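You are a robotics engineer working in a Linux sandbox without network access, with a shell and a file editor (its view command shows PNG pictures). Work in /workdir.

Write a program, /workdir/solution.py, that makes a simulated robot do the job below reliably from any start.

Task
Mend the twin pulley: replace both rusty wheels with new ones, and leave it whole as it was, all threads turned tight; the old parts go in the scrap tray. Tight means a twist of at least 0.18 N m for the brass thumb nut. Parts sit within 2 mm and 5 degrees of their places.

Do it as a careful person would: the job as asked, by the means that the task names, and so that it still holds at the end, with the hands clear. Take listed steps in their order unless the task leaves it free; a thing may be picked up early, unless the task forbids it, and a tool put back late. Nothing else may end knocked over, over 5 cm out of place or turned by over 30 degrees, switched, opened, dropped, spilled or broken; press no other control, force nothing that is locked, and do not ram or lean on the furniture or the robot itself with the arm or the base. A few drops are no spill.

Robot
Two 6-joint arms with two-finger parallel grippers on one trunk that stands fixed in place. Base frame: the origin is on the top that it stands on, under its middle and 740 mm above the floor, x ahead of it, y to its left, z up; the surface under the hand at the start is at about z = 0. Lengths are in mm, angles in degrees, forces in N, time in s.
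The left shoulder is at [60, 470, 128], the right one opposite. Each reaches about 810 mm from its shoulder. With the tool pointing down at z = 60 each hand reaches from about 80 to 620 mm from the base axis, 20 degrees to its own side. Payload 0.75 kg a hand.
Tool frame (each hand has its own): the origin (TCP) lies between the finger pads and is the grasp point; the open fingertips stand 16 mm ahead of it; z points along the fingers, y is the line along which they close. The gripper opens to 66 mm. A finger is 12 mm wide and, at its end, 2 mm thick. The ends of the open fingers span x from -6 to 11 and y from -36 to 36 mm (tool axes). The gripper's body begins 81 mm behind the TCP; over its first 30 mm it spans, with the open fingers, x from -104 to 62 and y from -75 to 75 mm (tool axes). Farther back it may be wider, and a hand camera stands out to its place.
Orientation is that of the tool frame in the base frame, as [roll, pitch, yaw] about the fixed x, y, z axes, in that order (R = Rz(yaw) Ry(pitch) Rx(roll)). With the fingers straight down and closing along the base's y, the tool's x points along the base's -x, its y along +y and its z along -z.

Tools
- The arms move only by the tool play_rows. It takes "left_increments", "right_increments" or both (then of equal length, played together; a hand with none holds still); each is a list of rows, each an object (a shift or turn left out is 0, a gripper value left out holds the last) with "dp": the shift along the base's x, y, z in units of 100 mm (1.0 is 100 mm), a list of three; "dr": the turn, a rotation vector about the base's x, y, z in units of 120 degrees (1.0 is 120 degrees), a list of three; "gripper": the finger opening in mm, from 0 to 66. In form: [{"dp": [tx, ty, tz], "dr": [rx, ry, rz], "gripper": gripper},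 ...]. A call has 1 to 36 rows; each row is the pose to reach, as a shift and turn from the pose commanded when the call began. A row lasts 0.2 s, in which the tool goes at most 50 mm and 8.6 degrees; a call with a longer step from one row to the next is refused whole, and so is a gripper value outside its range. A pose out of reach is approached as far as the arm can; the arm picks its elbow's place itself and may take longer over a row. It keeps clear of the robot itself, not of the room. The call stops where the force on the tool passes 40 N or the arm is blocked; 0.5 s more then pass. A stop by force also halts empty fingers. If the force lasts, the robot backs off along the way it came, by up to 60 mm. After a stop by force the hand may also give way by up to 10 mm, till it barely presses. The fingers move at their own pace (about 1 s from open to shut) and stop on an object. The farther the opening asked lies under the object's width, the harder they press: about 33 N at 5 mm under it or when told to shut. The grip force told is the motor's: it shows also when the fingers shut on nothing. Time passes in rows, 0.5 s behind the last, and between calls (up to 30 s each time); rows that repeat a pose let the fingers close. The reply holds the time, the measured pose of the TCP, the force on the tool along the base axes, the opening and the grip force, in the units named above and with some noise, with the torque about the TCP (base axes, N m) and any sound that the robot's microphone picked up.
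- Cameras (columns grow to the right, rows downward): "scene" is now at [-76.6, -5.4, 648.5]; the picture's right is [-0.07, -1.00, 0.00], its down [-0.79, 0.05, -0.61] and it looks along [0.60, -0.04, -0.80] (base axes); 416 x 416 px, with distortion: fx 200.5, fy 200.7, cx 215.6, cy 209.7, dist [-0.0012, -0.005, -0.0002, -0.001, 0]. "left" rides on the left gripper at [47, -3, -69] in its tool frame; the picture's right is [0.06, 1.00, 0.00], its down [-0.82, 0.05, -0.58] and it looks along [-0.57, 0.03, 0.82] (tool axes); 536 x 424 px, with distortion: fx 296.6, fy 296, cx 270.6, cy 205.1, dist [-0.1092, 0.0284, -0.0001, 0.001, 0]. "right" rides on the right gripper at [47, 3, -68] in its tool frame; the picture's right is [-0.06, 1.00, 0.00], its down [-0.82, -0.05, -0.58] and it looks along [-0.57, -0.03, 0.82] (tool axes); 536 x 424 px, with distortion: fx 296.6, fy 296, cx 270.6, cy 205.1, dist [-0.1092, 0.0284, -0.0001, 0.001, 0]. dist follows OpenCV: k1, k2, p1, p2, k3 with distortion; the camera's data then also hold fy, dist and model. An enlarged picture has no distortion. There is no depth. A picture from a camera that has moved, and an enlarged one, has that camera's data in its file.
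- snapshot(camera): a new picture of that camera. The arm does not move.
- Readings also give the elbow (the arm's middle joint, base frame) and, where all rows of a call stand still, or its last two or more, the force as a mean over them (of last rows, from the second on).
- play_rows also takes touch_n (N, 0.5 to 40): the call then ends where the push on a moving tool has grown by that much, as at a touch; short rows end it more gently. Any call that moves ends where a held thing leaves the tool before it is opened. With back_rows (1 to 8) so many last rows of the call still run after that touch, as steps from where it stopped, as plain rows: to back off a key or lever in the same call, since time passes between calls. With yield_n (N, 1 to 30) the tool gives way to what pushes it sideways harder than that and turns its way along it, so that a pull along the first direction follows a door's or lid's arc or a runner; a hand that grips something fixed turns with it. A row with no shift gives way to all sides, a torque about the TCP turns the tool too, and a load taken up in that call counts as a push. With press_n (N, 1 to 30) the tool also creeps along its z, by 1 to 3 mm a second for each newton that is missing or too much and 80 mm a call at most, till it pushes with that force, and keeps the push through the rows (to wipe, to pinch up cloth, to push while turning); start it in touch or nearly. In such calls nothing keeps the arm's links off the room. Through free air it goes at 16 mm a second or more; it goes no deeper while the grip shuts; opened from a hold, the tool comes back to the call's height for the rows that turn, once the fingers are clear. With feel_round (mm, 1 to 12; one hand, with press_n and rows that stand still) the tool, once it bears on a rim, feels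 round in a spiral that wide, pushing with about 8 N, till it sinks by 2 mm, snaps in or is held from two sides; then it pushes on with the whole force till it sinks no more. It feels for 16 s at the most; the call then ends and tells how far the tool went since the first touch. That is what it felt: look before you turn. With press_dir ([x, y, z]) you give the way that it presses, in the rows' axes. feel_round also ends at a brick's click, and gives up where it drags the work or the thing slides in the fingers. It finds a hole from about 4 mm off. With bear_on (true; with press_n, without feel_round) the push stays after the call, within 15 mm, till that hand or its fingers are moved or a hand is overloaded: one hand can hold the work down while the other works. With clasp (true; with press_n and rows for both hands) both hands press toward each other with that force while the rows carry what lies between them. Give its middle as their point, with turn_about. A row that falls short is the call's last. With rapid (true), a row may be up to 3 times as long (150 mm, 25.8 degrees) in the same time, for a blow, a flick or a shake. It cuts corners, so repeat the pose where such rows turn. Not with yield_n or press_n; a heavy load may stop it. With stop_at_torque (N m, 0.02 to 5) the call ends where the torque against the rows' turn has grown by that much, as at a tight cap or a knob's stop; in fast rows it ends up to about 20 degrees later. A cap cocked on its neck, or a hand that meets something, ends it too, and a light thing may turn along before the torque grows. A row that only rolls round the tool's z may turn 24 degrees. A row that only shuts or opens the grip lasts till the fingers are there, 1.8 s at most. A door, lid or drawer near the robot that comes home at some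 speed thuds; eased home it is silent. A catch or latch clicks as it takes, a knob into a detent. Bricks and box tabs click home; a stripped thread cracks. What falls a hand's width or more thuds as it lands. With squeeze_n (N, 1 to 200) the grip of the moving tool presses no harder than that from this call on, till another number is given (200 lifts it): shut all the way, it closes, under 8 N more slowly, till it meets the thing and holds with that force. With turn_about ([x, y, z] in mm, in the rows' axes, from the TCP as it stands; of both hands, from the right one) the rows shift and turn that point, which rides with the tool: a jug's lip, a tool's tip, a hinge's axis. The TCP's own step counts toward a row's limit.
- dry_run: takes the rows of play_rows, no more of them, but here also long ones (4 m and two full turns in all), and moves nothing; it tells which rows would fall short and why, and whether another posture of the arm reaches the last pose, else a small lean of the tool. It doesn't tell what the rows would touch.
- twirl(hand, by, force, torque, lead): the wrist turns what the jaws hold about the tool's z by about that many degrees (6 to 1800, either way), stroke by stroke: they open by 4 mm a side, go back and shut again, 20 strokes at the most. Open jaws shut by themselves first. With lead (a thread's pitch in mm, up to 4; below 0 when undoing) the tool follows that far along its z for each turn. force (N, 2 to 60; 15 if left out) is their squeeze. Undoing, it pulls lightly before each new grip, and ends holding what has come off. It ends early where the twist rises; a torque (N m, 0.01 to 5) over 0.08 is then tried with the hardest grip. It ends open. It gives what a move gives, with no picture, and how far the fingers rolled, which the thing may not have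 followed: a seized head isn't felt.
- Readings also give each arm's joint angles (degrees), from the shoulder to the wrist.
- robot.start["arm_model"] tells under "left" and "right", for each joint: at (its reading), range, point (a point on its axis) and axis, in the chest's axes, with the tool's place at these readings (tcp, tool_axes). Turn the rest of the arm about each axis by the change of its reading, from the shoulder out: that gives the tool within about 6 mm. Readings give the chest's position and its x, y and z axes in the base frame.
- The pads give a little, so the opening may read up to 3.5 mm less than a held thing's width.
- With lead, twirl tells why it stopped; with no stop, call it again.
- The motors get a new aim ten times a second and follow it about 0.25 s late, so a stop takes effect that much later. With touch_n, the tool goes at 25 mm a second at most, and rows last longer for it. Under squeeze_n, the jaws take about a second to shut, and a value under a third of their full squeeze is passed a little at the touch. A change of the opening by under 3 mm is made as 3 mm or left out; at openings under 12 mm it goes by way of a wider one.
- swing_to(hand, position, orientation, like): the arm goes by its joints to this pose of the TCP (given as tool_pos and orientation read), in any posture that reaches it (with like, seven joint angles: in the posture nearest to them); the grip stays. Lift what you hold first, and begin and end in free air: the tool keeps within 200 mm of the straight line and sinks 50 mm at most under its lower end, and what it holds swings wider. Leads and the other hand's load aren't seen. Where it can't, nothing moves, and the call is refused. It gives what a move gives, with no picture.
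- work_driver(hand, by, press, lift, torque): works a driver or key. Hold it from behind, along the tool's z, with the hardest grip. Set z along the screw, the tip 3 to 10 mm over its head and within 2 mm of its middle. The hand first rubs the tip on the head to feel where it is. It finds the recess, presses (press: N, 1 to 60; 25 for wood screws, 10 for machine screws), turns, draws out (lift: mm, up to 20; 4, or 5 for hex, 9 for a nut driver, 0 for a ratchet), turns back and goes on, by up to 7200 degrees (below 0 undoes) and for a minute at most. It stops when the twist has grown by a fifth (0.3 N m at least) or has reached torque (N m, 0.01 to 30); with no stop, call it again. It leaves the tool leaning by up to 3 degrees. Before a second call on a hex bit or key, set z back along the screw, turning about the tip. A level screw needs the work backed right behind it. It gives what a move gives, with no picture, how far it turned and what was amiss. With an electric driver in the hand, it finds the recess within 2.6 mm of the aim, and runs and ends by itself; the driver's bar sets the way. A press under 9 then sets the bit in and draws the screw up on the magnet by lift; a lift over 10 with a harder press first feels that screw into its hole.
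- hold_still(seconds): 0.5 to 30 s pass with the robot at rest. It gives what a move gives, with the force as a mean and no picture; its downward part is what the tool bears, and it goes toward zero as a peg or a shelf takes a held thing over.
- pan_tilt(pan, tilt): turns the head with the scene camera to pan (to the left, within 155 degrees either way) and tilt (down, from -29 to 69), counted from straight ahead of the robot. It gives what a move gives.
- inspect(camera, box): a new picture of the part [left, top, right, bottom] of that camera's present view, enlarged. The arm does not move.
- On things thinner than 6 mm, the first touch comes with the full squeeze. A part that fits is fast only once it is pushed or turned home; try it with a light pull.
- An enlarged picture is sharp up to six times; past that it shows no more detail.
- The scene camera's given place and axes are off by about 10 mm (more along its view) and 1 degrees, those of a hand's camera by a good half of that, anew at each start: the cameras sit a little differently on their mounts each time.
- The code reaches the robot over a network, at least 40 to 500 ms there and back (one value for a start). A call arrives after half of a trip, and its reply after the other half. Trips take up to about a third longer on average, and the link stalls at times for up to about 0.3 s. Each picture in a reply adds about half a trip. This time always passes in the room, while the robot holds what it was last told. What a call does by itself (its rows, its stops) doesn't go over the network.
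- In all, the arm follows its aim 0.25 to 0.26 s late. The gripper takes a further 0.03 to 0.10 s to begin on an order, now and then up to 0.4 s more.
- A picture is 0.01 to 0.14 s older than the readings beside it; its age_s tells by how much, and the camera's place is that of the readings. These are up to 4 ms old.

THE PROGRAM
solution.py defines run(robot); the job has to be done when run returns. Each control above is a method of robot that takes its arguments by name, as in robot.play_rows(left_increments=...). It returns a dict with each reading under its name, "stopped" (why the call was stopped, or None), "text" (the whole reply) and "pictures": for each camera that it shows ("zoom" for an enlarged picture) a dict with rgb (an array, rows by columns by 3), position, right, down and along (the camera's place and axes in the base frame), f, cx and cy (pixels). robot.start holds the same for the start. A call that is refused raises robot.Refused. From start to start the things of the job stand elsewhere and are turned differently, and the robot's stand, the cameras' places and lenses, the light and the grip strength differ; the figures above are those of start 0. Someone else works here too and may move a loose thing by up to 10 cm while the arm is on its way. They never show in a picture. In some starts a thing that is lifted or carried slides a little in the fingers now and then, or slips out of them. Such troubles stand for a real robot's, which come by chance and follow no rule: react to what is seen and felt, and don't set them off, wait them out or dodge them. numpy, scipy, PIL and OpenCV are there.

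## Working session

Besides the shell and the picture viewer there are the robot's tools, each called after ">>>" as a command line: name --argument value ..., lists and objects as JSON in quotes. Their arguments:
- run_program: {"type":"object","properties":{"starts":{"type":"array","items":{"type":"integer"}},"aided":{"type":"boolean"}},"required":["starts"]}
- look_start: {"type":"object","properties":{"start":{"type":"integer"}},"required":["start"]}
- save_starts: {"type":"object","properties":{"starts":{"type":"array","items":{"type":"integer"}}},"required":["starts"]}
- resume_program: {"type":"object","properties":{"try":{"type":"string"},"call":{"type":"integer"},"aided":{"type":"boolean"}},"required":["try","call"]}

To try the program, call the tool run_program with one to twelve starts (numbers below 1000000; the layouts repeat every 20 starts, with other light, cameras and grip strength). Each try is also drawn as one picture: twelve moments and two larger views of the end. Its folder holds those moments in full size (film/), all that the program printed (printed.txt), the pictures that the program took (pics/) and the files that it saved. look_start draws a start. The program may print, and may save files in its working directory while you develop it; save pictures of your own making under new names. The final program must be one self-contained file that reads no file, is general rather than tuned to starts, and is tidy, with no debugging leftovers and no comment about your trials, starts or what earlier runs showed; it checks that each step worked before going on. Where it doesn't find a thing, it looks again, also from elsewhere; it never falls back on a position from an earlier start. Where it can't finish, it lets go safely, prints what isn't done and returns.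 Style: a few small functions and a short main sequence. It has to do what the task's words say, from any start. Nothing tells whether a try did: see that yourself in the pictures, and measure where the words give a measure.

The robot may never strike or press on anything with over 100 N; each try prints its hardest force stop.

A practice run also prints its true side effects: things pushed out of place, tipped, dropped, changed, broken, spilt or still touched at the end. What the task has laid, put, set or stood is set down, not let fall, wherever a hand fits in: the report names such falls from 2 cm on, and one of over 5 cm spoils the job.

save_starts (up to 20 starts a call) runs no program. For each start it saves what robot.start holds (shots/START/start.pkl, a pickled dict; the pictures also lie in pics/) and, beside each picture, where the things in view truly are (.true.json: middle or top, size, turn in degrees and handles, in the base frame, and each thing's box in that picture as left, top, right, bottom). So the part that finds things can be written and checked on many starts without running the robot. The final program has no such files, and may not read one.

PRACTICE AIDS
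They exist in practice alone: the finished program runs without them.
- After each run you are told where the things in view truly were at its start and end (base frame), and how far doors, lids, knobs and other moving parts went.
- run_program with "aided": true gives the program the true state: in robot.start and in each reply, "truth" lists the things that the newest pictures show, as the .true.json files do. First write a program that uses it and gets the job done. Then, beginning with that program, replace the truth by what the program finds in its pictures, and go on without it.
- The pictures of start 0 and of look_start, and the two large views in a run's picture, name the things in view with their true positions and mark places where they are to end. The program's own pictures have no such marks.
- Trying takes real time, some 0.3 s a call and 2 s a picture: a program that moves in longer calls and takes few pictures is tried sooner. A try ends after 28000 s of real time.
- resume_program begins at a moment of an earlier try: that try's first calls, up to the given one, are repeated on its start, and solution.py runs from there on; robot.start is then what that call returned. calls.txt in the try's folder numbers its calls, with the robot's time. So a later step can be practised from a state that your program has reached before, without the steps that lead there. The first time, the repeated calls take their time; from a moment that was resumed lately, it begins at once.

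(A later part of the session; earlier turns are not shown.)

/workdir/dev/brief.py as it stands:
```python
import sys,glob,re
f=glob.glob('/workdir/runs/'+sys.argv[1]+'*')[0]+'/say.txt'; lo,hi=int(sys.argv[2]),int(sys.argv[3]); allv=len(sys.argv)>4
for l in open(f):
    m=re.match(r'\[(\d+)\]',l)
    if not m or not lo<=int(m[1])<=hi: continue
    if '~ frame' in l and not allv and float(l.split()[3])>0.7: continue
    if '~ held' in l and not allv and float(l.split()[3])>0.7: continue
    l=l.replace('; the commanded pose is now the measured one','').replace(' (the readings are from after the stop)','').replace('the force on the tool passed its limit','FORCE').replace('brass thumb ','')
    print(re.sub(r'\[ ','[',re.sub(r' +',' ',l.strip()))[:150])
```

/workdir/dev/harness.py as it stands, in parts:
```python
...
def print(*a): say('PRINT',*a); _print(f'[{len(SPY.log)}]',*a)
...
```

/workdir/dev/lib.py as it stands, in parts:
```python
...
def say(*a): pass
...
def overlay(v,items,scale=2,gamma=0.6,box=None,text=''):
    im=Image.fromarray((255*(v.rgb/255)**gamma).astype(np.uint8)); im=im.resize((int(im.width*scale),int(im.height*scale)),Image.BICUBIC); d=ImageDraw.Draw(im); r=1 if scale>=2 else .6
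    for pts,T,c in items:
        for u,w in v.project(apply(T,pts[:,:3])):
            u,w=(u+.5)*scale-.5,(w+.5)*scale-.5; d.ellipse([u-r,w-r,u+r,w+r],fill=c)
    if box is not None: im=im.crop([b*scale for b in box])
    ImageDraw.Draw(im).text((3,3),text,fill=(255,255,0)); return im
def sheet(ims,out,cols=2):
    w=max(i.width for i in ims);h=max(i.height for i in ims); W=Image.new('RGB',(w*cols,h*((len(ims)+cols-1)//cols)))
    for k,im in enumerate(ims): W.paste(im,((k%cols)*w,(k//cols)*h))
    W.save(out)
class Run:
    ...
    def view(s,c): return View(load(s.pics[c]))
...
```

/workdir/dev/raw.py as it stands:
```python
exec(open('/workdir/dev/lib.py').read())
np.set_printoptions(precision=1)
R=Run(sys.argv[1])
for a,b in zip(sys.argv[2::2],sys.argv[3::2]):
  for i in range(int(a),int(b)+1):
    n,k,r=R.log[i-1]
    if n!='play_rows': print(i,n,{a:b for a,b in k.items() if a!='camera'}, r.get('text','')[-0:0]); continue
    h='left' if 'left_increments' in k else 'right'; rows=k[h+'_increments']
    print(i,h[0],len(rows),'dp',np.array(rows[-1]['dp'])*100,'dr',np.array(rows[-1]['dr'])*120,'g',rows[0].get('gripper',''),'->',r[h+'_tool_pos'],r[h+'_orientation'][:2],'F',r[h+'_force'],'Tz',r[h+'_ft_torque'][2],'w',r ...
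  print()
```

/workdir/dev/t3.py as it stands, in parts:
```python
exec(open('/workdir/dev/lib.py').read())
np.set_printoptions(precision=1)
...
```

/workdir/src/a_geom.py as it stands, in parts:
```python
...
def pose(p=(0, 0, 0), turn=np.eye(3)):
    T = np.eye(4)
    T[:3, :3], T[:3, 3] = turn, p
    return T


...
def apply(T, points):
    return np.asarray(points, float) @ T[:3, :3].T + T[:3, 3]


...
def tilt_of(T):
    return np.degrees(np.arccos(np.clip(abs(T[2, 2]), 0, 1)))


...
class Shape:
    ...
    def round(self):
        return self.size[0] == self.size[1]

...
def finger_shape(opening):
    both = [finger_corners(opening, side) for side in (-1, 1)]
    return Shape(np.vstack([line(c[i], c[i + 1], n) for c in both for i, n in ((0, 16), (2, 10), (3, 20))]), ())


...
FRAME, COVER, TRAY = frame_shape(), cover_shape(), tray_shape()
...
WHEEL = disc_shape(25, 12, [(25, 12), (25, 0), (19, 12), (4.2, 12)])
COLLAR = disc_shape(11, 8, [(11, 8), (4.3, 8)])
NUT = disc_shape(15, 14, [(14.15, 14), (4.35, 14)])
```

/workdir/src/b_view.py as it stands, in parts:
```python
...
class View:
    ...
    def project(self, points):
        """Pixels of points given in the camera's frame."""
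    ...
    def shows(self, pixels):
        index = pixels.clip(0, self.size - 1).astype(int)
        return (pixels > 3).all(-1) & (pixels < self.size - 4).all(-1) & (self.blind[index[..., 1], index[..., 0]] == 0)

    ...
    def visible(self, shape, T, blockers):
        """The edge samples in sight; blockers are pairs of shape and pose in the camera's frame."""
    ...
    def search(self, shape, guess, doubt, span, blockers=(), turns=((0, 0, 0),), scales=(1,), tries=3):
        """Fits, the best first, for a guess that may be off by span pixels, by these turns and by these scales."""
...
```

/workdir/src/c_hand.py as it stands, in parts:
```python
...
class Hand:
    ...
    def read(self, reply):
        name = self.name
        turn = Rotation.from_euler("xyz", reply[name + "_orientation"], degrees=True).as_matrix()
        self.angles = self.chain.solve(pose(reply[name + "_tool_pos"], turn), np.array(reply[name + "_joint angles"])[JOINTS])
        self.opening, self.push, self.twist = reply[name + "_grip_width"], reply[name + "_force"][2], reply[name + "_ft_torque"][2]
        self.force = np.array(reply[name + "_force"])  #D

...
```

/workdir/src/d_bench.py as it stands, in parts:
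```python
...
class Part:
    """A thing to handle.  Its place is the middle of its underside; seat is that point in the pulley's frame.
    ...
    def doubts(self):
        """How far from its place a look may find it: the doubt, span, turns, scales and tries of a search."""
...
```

View /workdir/dev/m.png

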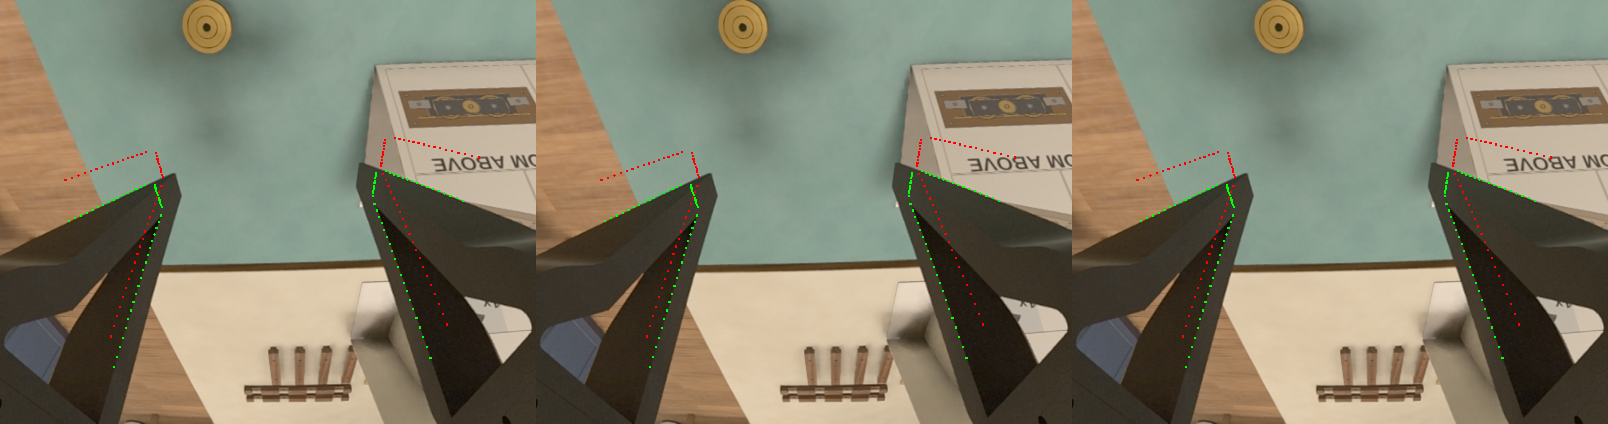

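```bash
cd /workdir && cat > dev/t4.py <<'E'
exec(open('/workdir/dev/lib.py').read())
out=[]
for d in sorted(glob.glob('runs/01[567]*')):
  R=Run(d[5:])
  for c in list(R.pics)[:2]:
    v=R.view(c); h=R.log[c-1][1]['camera']; r=[e[2] for e in R.log[:c] if e[0]=='play_rows'][-1]
    st=inv(pose(r[h+'_tool_pos'],Rotation.from_euler('xyz',r[h+'_orientation'],degrees=True).as_matrix()))@v.T
    sh=finger_shape(r[h+'_grip_width'])
    F=v.search(sh,inv(st),(10,10,10,.5,.5,.5),90,scales=np.arange(0.7,1.5,0.03),tries=6)
    out.append(f"{d[-3:]}{h[0]} {F[0][1]:.2f} {(inv(F[0][0])-st)[:3,3].round(0)}")
print(' | '.join(out))
E
python3 dev/t4.py
cat > dev/drops.py <<'E'
exec(open('/workdir/dev/lib.py').read())
np.set_printoptions(precision=0)
# every loss: where the hand was, where the part came to rest
for d in sys.argv[1:]:
  R=Run(d); P=[t['centre'] for t in R.start['truth'] if 'nut' in t['name']][0]
  for l in open(R.dir+'/say.txt'):
    if 'slipped' not in l: continue
    c=int(l[1:l.index(']')]); name=l.split('the ')[1].split(' slipped')[0]; h=l.split()[-2]
    pos=R.log[c-1][2][h+'_tool_pos']; last=None; res=[]
    for i in range(c,min(c+8,len(R.log))):
        s=[(t['centre'],t['tilt']) for t in R.log[i][2].get('truth',[]) if name[-5:] in t['name'] and (name[-5:]!='wheel' or name[:3] in t['name']) and 'centre' in t]
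        if s: res=s
    res=sorted(res,key=lambda s:norm(np.array(s[0][:2])-pos[:2]))
    print(d[-3:],c,name,'hand',np.array(pos[:2])-P[:2],'->',[(np.array(a)-(*P[:2],0),b) for a,b in res])
E
python3 dev/drops.py 017_start{104,107,108,111,112,114,119} | sed 's/array//g'
```

```text
100l 1.00 [ 5. -3.  4.] | 100r 1.00 [ 7. -5. -8.] | 101l 1.00 [-8.  4. 10.] | 101r 1.00 [ 1. -2.  0.] | 106l 1.00 [-7.  3.  7.] | 106r 1.00 [3. 6. 5.] | 110l 1.00 [ 1. -0. -3.] | 110r 1.00 [-4. -3. 11.] | 103l 1.00 [1. 6. 4.] | 103r 1.00 [-4. -4. -0.] | 117l 1.00 [-4.  2.  6.] | 117r 1.00 [ 4. -0.  2.] | 126l 1.00 [ 4. -4. -6.] | 126r 1.00 [ 3. -0.  1.] | 130l 1.00 [ 5. -2. -5.] | 130r 1.00 [ 7. -3. -1.] | 104l 1.00 [ 1. -7. -6.] | 104r 1.00 [ 1. -3.  6.] | 107l 1.00 [ 4.  3. -1.] | 107r 1.00 [-6.  2.  9.] | 108l 1.00 [ 7. -1. -3.] | 108r 1.00 [-4.  3. -1.] | 111l 1.00 [-0. -2.  4.] | 111r 1.00 [-8.  4.  7.] | 112l 1.00 [  6.   6. -11.] | 112r 1.00 [-0.  2. -1.] | 114l 1.00 [ 5.  3. -7.] | 114r 1.00 [-1. -2. -0.] | 116l 1.00 [-6.  0. -2.] | 116r 1.00 [ 17.   3. -15.] | 119l 1.00 [ 9.  2. -2.] | 119r 1.00 [-0.  2.  2.]
104 124 brass thumb nut hand [-94. -94.] -> [(([-121.,  -85.,    7.]), 180)]
107 125 brass thumb nut hand [-61.  68.] -> [(([-191.,   29.,    7.]), 0)]
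107 237 rusty wheel hand [  0. 275.] -> [(([ 10., 160.,   6.]), 180), (([ 0., 40., 34.]), 0)]
107 299 new wheel hand [  -5. -112.] -> [(([  -1., -179.,   14.]), 19), (([ -38., -175.,    6.]), 0)]
107 338 new wheel hand [  7. -44.] -> [(([   1., -176.,   13.]), 162), (([ -39., -176.,    6.]), 0)]
107 437 new wheel hand [-28.  25.] -> [(([-80.,   9.,   6.]), 0), (([  0., -40.,  34.]), 180)]
107 568 brass thumb nut hand [ 2. -8.] -> [(([-15.,  16.,  64.]), 0)]
108 185 steel collar hand [  8. -13.] -> [(([ 6., 19., 44.]), 180)]
108 199 steel collar hand [ 14. -39.] -> [(([ 94., -18.,   4.]), 0)]
108 248 rusty wheel hand [ 13. 393.] -> [(([  8., 370.,  22.]), 30), (([-1., 40., 34.]), 0)]
108 284 new wheel hand [ -14. -116.] -> [(([ -31., -179.,    6.]), 0), (([-113.,    1.,    6.]), 0)]
111 165 steel collar hand [ -57. -102.] -> [(([ 0., 40., 44.]), 0), (([-185.,   61.,   11.]), 90)]
112 132 brass thumb nut hand [-96. 117.] -> [(([-137.,   57.,    7.]), 180)]
114 192 steel collar hand [  3. 144.] -> [(([ -4., 209.,   4.]), 0), (([  -1., -168.,    4.]), 0)]
114 230 rusty wheel hand [-87.  77.] -> [(([-98.,  26.,   6.]), 0), (([ 0., 40., 34.]), 0)]
114 359 steel collar hand [ -4. -34.] -> [(([  5., -94.,  30.]), 40), (([ -4., 209.,   4.]), 0)]
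119 137 brass thumb nut hand [-90. -87.] -> [(([-73., -66.,   7.]), 0)]
119 173 cover plate hand [  77. -292.] -> [(([  52., -201.,    4.]), 0)]
119 186 steel collar hand [ -80. -146.] -> [(([ 0., 40., 44.]), 0)]
119 201 steel collar hand [-88. -42.] -> [(([-122., -129.,    4.]), 180)]
```

```bash
cd /workdir && grep -c "held thing left" runs/017*/say.txt; python3 dev/brief.py 017_start108 368 384 all | cut -c1-170; python3 dev/raw.py 017_start108 372 382 | cut -c1-150; python3 dev/brief.py 017_start119 200 216 all | cut -c1-150; python3 - <<'E'
exec(open('dev/lib.py').read())
R=Run('017_start108'); last=None
for i,(n,k,r) in enumerate(R.log):
    s=[(t['centre'],t['tilt']) for t in r.get('truth',[]) if 'collar' in t['name'] and t['centre'][2]<20]
    if s and s!=last: print(i+1,s); last=s
E
```

```text
runs/017_start104/say.txt:0
runs/017_start107/say.txt:0
runs/017_start108/say.txt:0
runs/017_start111/say.txt:0
runs/017_start112/say.txt:0
runs/017_start114/say.txt:0
runs/017_start116/say.txt:0
runs/017_start119/say.txt:0
[369] ~ frame 0.94 [-0.1 0.3 0.1] [-0. 0.2 0.1]
[369] ~ measure steel collar 0.82 [-0. 0. 0.6] [-0.5 -0.4 0. ]
[371] stopped None ["row 8 (row 8: the arm would meet the robot's body; short by 23.0 mm and 1.0 degrees)"]
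[372] ~ spot steel collar nothing
[375] stopped None ["row 6 (row 6: the arm would meet the robot's body; short by 6.0 mm and 1.0 degrees)"]
[376] ~ spot steel collar 0.59 [-21.2 -12.7 -1.7] [0. 0. -0.]
[378] stopped None ["row 4 (row 4: the arm would meet the robot's body; short by 9.0 mm and 0.0 degrees)"]
[379] ~ spot steel collar nothing
[379] PRINT the steel collar is no longer under the hand
[381] stopped None ["row 2 (row 2: the arm would meet the robot's body; short by 12.0 mm and 1.0 degrees)"]
[381] PRINT the right arm was unable to get there
[382] stopped None ["row 1 (row 1: the arm would meet the robot's body; short by 7.0 mm and 1.0 degrees)"]
[382] PRINT the right arm was unable to get there
[383] stopped None ["row 1 (row 1: the arm would meet the robot's body; short by 6.0 mm and 1.0 degrees)"]
[383] PRINT the right arm was unable to get there
[384] stopped None ["row 1 (row 1: the arm would meet the robot's body; short by 6.0 mm and 1.0 degrees)"]
[384] PRINT the right arm was unable to get there
372 snapshot {} 
373 r 7 dp [-27.5 -39.9 166.9] dr [0.8 0.5 3.4] g 66.0 -> [30.1, -72.4, 269.0] [179.2, 0.5] F [0.2, 0.4, -1.1] Tz 0.0 w 65.8 
374 snapshot {} 
375 r 8 dp [ -27.9  134.4 -169.7] dr [ -2.8   0.3 -44. ] g 39.0 -> [15.1, 52.9, 141.1] [179.9, 0.0] F [0.3, -3.7, -1.3] Tz 0.05 w 38.9 
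376 snapshot {} 
377 r 4 dp [  6.2  -9.8 -20.7] dr [ 1.5  0.5 32.8] g  -> [19.2, 46.6, 111.1] [178.5, 0.0] F [-0.1, 4.0, 0.2] Tz 0.0 w 38.9 
378 r 6 dp [ -3.1  -4.7 -83.3] dr [-1.5 -0.8  0.5] g  -> [19.6, 43.6, 69.2] [178.5, 0.1] F [-0.5, -0.3, 0.7] Tz -0.01 w 38.9 
379 snapshot {} 
380 r 9 dp [-0.1  2.9 57.6] dr [ 1.8  0.1 -0.1] g  -> [20.5, 44.0, 108.1] [178.7, -0.3] F [0.1, 0.6, -1.1] Tz 0.01 w 38.9 
381 r 20 dp [ 252.  -481.8  147.4] dr [ -1.2   0.3 -90. ] g  -> [22.7, 39.5, 105.3] [178.9, -0.6] F [0.0, 2.8, -0.3] Tz 0.02 w 38.9 
382 r 20 dp [ 250.7 -474.5  164.6] dr [  0.2  -0.7 -90. ] g  -> [22.8, 38.5, 105.9] [179.0, -0.9] F [0.2, 1.4, -0.4] Tz 0.01 w 38.9 

[200] stopped DROPPED on purpose []
[201] PRINT the steel collar slipped in the right hand
[203] ~ spot steel collar 0.72 [-55.2 -9.4 53.3] [7.2 0.8 -0. ]
[203] seen [119. -140.7 53.3] 7.29 [([35.0, -77.0, 4.0], 180), ([68.0, -209.0, 4.0], 180)]
[205] ~ spot steel collar 0.65 [-17.5 -4. -1.5] [-7.6 -2.7 0. ]
[205] seen [114.2 -158. 51.6] 1.89 [([35.0, -77.0, 4.0], 180), ([68.0, -209.0, 4.0], 180)]
[208] ~ spot steel collar 0.65 [-15.6 8.1 -10.5] [-0.1 0.4 -0. ]
[209] line [-0.3 1.6] 7.38 0.26
[213] take steel collar 0.00 [0.6 0.3 16.7] [0.3 -0.4 -0.2]
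[214] PRINT the right hand missed the steel collar
169 [([336.0, -96.0, 17.0], 4)]
170 [([336.0, -97.0, 12.0], 4)]
171 [([335.0, -98.0, 8.0], 3)]
172 [([334.0, -98.0, 4.0], 3)]
173 [([334.0, -98.0, 4.0], 2)]
175 [([334.0, -98.0, 4.0], 0)]
198 [([169.0, 134.0, 11.0], 90)]
199 [([168.0, 135.0, 11.0], 90)]
201 [([334.0, -98.0, 4.0], 0)]
208 [([168.0, 135.0, 11.0], 90), ([334.0, -98.0, 4.0], 0)]
209 [([334.0, -98.0, 4.0], 0)]
216 [([168.0, 135.0, 11.0], 90), ([334.0, -98.0, 4.0], 0)]
237 [([168.0, 135.0, 11.0], 90)]
250 [([168.0, 135.0, 11.0], 90), ([334.0, -98.0, 4.0], 0)]
261 [([334.0, -98.0, 4.0], 0)]
273 [([168.0, 135.0, 11.0], 90), ([334.0, -98.0, 4.0], 0)]
276 [([334.0, -98.0, 4.0], 0)]
288 [([168.0, 135.0, 11.0], 90), ([334.0, -98.0, 4.0], 0)]
291 [([334.0, -98.0, 4.0], 0)]
299 [([168.0, 135.0, 11.0], 90), ([334.0, -98.0, 4.0], 0)]
344 [([334.0, -98.0, 4.0], 0)]
369 [([168.0, 135.0, 11.0], 90)]
```

```bash
cd /workdir && cat > dev/t5.py <<'E'
exec(open('/workdir/dev/lib.py').read())
import time
from multiprocessing import Pool
np.set_printoptions(precision=0)
SH={'brass thumb nut':NUT,'cover plate':COVER,'steel collar':COLLAR,'rusty wheel':WHEEL,'new wheel':WHEEL}
def cases(runs):
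    for d in runs:
        R=Run(d); P=np.array([t['centre'] for t in R.start['truth'] if 'nut' in t['name']][0]); P[2]=0; k=0; prev=-9
        for n in R.notes:
            if n['what']=='setup' and n['state']=='lost' and n['view'][2,3]>175:
                v=R.view(n['call']); v.T=n['view']; v.blind=np.unpackbits(n['blind']).reshape(v.blind.shape); pul=v.T@n['T']
                tr=[(apply(pul,np.array(t['centre'])-P),t['tilt']) for t in R.log[n['call']-1][2]['truth'] if n['name'][-9:] in t['name'] and 'centre' in t]
                yield d[-3:],n,v,pul,tr
def work(case):
    d,n,v,pul,tr=case; sh=SH[n['name']]; part=Part(n['name'],sh,place=n['guess'],state='lost')
    bl=[(SH[a],inv(v.T)@p) for a,s,p in n['parts'] if s=='seated']+[(FRAME,n['T'])]
    t=time.time(); doubt,span,turns,scales,tries=part.doubts()
    F=v.search(sh,inv(v.T)@part.place,doubt,span,bl,turns,scales,tries); out=[]; seen=[]
    for T,a in F:
        S=v.T@T; c=apply(S,(0,0,sh.size[2]/2))
        if a<.5 or not -16<S[2,3]<75 or any(norm(c-s)<4 for s in seen): continue
        seen.append(c); e=min([norm(c-p) for p,_ in tr]+[999]); vis=len(v.visible(sh,T,bl))/len(sh.edges)
        out.append(f"{'*' if e<14 else ''}{a:.2f}/v{vis:.1f}/t{tilt_of(S):.0f}/z{S[2,3]:.0f}")
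    inview=[int(v.shows(v.project(apply(inv(v.T),p)))) and int(norm(v.project(apply(inv(v.T),p))-v.project(apply(inv(v.T),part.place[:3,3])))) for p,_ in tr]
    return f"{d} {n['call']} {n['name'][-6:]} {inview} {[b for _,b in tr]} "+' '.join(out[:4])
if __name__=='__main__':
    C=list(cases(sys.argv[1:])); print(len(C),os.cpu_count())
    with Pool(4) as p:
        for l in p.map(work,C): print(l)
E
OMP_NUM_THREADS=1 python3 dev/t5.py 017_start{104,107,108,111,112,114,119}
```

```text
94 2
104 126 mb nut [0] [180] 0.56/v1.0/t31/z55 0.51/v1.0/t17/z56
104 128 mb nut [0] [180] 1.00/v1.0/t72/z58 1.00/v1.0/t72/z68 1.00/v1.0/t72/z74 0.67/v0.9/t45/z47
104 134 mb nut [0] [180] 1.00/v1.0/t73/z38 0.87/v1.0/t70/z47 0.85/v1.0/t70/z51 0.70/v1.0/t70/z66
104 136 mb nut [0] [180] 0.91/v1.0/t69/z44
104 163 mb nut [0] [180] 1.00/v1.0/t70/z41
104 165 mb nut [188] [180] 0.99/v1.0/t68/z42
104 193 mb nut [0] [180] 1.00/v1.0/t69/z48
104 195 mb nut [161] [180] 1.00/v1.0/t68/z47
104 219 mb nut [0] [180] 0.99/v1.0/t70/z35
104 221 mb nut [0] [180] 1.00/v1.0/t70/z32
104 248 mb nut [0] [180] 1.00/v0.6/t67/z55
104 250 mb nut [0] [180] 1.00/v0.6/t67/z55
107 127 mb nut [0] [0] 0.60/v0.2/t0/z1
107 239  wheel [0, 105] [0, 180] *0.94/v0.7/t1/z-2 *0.65/v0.6/t31/z3 *0.51/v0.6/t26/z11
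107 302  wheel [37, 57] [19, 0] *1.00/v0.8/t20/z8 *0.55/v0.8/t11/z1 0.52/v0.8/t10/z-14
107 304  wheel [2, 54] [19, 0] *1.00/v0.8/t22/z8
107 340  wheel [0, 174] [162, 0] 
107 344  wheel [8, 73] [162, 0] *0.99/v0.8/t19/z6 *0.79/v0.6/t2/z-1 *0.58/v0.8/t30/z2 0.52/v0.8/t27/z-8
107 346  wheel [4, 59] [162, 0] *1.00/v0.8/t22/z8
107 439  wheel [126, 21] [180, 0] *0.97/v0.8/t2/z-2 *0.54/v0.8/t22/z3
107 570 mb nut [58] [0] *0.95/v1.0/t2/z58
108 187 collar [10, 161] [180, 0] *0.99/v1.0/t5/z41
108 189 collar [3, 0] [180, 0] *0.86/v1.0/t4/z44
108 201 collar [132] [0] 
108 213 collar [0] [0] 0.62/v1.0/t3/z-3 0.54/v1.0/t11/z-10
108 250  wheel [265, 14] [0, 30] *0.75/v0.8/t29/z18 *0.64/v0.8/t20/z23 0.56/v0.8/t19/z36 0.52/v0.8/t30/z40
108 286  wheel [0, 40] [0, 0] *0.99/v0.7/t2/z-1
111 167 collar [183, 0] [0, 90] 0.54/v0.2/t8/z20
111 179 collar [10] [90] 
111 182 collar [0, 57] [0, 90] *0.64/v1.0/t28/z-1 0.54/v1.0/t4/z11 0.51/v1.0/t19/z31
111 185 collar [0, 12] [0, 90] 0.52/v1.0/t24/z21
111 189 collar [0, 4] [0, 90] 
111 192 collar [273, 0] [0, 90] 
111 202 collar [0, 11] [0, 90] 
111 204 collar [0, 54] [0, 90] 0.51/v1.0/t2/z-12
111 214 collar [295, 76] [0, 90] 0.64/v1.0/t24/z27 *0.52/v1.0/t29/z-1 0.51/v1.0/t21/z21
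111 219 collar [0, 24] [0, 90] 
111 223 collar [0, 8] [0, 90] *0.51/v1.0/t15/z18
111 226 collar [0] [90] 
111 236 collar [11] [90] 0.55/v1.0/t6/z-8
111 238 collar [0] [90] 0.51/v1.0/t9/z-11
111 242 collar [8] [90] 
111 245 collar [0] [90] 0.54/v1.0/t2/z0 0.51/v1.0/t10/z-12
111 255 collar [10] [90] 0.57/v1.0/t6/z-7 0.52/v1.0/t13/z33
111 259 collar [2] [90] 0.51/v1.0/t9/z-8
111 263 collar [8] [90] 0.58/v1.0/t10/z28
111 265 collar [9] [90] 
111 269 collar [4] [90] 0.51/v1.0/t4/z-12
111 272 collar [290, 0] [0, 90] 0.55/v1.0/t7/z35 0.54/v1.0/t3/z38
111 276 collar [251, 0] [0, 90] 
111 279 collar [240, 0] [0, 90] 
111 282 collar [240, 0] [0, 90] 0.52/v1.0/t27/z33
111 287 collar [0, 8] [0, 90] 
112 134 mb nut [0] [180] 0.56/v0.7/t13/z7 0.54/v1.0/t13/z37 0.52/v1.0/t8/z17
112 136 mb nut [0] [180] 0.70/v0.9/t13/z19 0.65/v0.6/t13/z36 0.56/v1.0/t20/z22 0.53/v0.7/t12/z20
112 162 mb nut [174] [180] 1.00/v0.9/t65/z63 0.97/v0.9/t83/z30 0.95/v1.0/t83/z48 0.95/v1.0/t65/z67
112 164 mb nut [173] [180] 1.00/v0.9/t66/z64 1.00/v0.9/t66/z64 0.96/v0.8/t81/z37 0.92/v0.8/t67/z57
112 167 mb nut [211] [180] 0.85/v1.0/t62/z63 0.81/v1.0/t68/z66 0.80/v0.3/t74/z32 0.76/v0.3/t72/z26
112 177 mb nut [208] [180] 0.89/v1.0/t57/z61 0.81/v1.0/t61/z67 0.67/v1.0/t50/z71 0.57/v1.0/t62/z59
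112 192 mb nut [184] [180] 1.00/v0.5/t82/z18 1.00/v0.5/t85/z19 0.96/v0.9/t84/z30 0.93/v0.5/t67/z47
112 194 mb nut [187] [180] 0.91/v0.6/t68/z48
112 222 mb nut [201] [180] 1.00/v0.8/t64/z58 0.94/v1.0/t65/z71 0.92/v1.0/t65/z67 0.68/v1.0/t69/z62
112 224 mb nut [183] [180] 0.97/v1.0/t67/z62 0.95/v0.8/t68/z56 0.81/v1.0/t81/z38 0.76/v0.8/t80/z31
112 227 mb nut [217] [180] 0.73/v0.3/t68/z56 0.70/v0.3/t81/z41 0.61/v0.8/t68/z31 0.61/v1.0/t79/z53
112 252 mb nut [183] [180] 1.00/v0.7/t69/z51
112 254 mb nut [181] [180] 0.96/v0.7/t68/z50
112 271 mb nut [211] [180] 0.94/v1.0/t57/z70
112 280 mb nut [180] [180] 1.00/v1.0/t63/z72 1.00/v1.0/t63/z70 0.72/v1.0/t49/z69 0.66/v1.0/t68/z67
112 282 mb nut [188] [180] 0.91/v1.0/t65/z74
112 285 mb nut [209] [180] 0.90/v1.0/t62/z73 0.78/v1.0/t68/z70 0.69/v0.3/t71/z61 0.65/v0.3/t71/z47
112 287 mb nut [220] [180] 0.89/v1.0/t57/z72 0.84/v1.0/t57/z70 0.75/v0.3/t71/z54 0.67/v0.2/t63/z41
112 289 mb nut [209] [180] 0.91/v1.0/t57/z72
112 291 mb nut [210] [180] 1.00/v1.0/t57/z73
112 293 mb nut [198] [180] 0.99/v0.9/t59/z69 0.94/v0.8/t58/z72 0.94/v1.0/t59/z69 0.86/v1.0/t58/z74
112 297 mb nut [214] [180] 0.86/v1.0/t57/z73
112 299 mb nut [209] [180] 0.97/v1.0/t59/z72 0.96/v1.0/t57/z74 0.89/v1.0/t57/z74 0.83/v0.8/t57/z58
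112 301 mb nut [223] [180] 1.00/v0.9/t56/z60 1.00/v1.0/t56/z72 0.94/v0.8/t56/z58 0.91/v1.0/t56/z74
114 194 collar [171, 0] [0, 0] 
114 198 collar [7, 266] [0, 0] *1.00/v1.0/t3/z-7
114 232  wheel [0, 8] [0, 0] *0.95/v0.8/t1/z-1 *0.88/v0.8/t9/z-6
114 361 collar [253, 12] [0, 40] 0.61/v1.0/t10/z73
114 363 collar [215, 87] [0, 40] 0.58/v1.0/t9/z72 0.55/v1.0/t12/z59
114 366 collar [0, 114] [0, 40] 0.62/v1.0/t15/z74 0.58/v0.7/t16/z47 0.55/v1.0/t8/z55
114 374 collar [205, 102] [0, 40] 
114 386 collar [0, 0] [0, 40] 0.52/v1.0/t8/z19 0.51/v1.0/t2/z2
114 389 collar [] [] 0.64/v1.0/t24/z-9 0.58/v1.0/t6/z39 0.52/v1.0/t8/z10 0.52/v1.0/t4/z34
114 393 collar [0, 0] [0, 40] 0.51/v1.0/t17/z4
114 398 collar [0] [40] 0.52/v1.0/t2/z47
119 139 mb nut [18] [0] *0.99/v1.0/t2/z1
119 175  plate [34] [0] *0.93/v1.0/t1/z2 *0.72/v1.0/t4/z4 *0.61/v1.0/t15/z7 0.56/v1.0/t23/z28
119 188 collar [0] [180] 0.52/v0.9/t28/z74 0.51/v1.0/t11/z53
119 192 collar [239, 4] [0, 180] *1.00/v1.0/t1/z-4
119 203 collar [120, 175] [180, 180] 0.72/v1.0/t7/z53 0.55/v1.0/t11/z40
119 205 collar [101, 108] [180, 180] 0.65/v1.0/t2/z52
```

```bash
cd /workdir && cat > dev/t6.py <<'E'
exec(open('/workdir/dev/t5.py').read().split("if __name__")[0])
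want={('111',179),('111',189),('111',236),('111',259),('114',361),('114',363),('114',374),('108',187),('108',250),('119',192),('107',570),('114',198)}; ims=[]
for d,n,v,pul,tr in cases(['017_start'+s for s in('107','108','111','114','119')]):
    if (d,n['call']) in want:
        px=[v.project(apply(inv(v.T),p)) for p,_ in tr]; g=v.project(apply(inv(v.T),n['guess'][:3,3])); u,w=min(px,key=lambda p:norm(p-g))
        ims.append(overlay(v,[],scale=3,box=(u-50,w-50,u+50,w+50),text=f"{d} {n['call']}"))
sheet(ims,'dev/m.png',4)
E
python3 dev/t6.py
```

```text
(no output)
```

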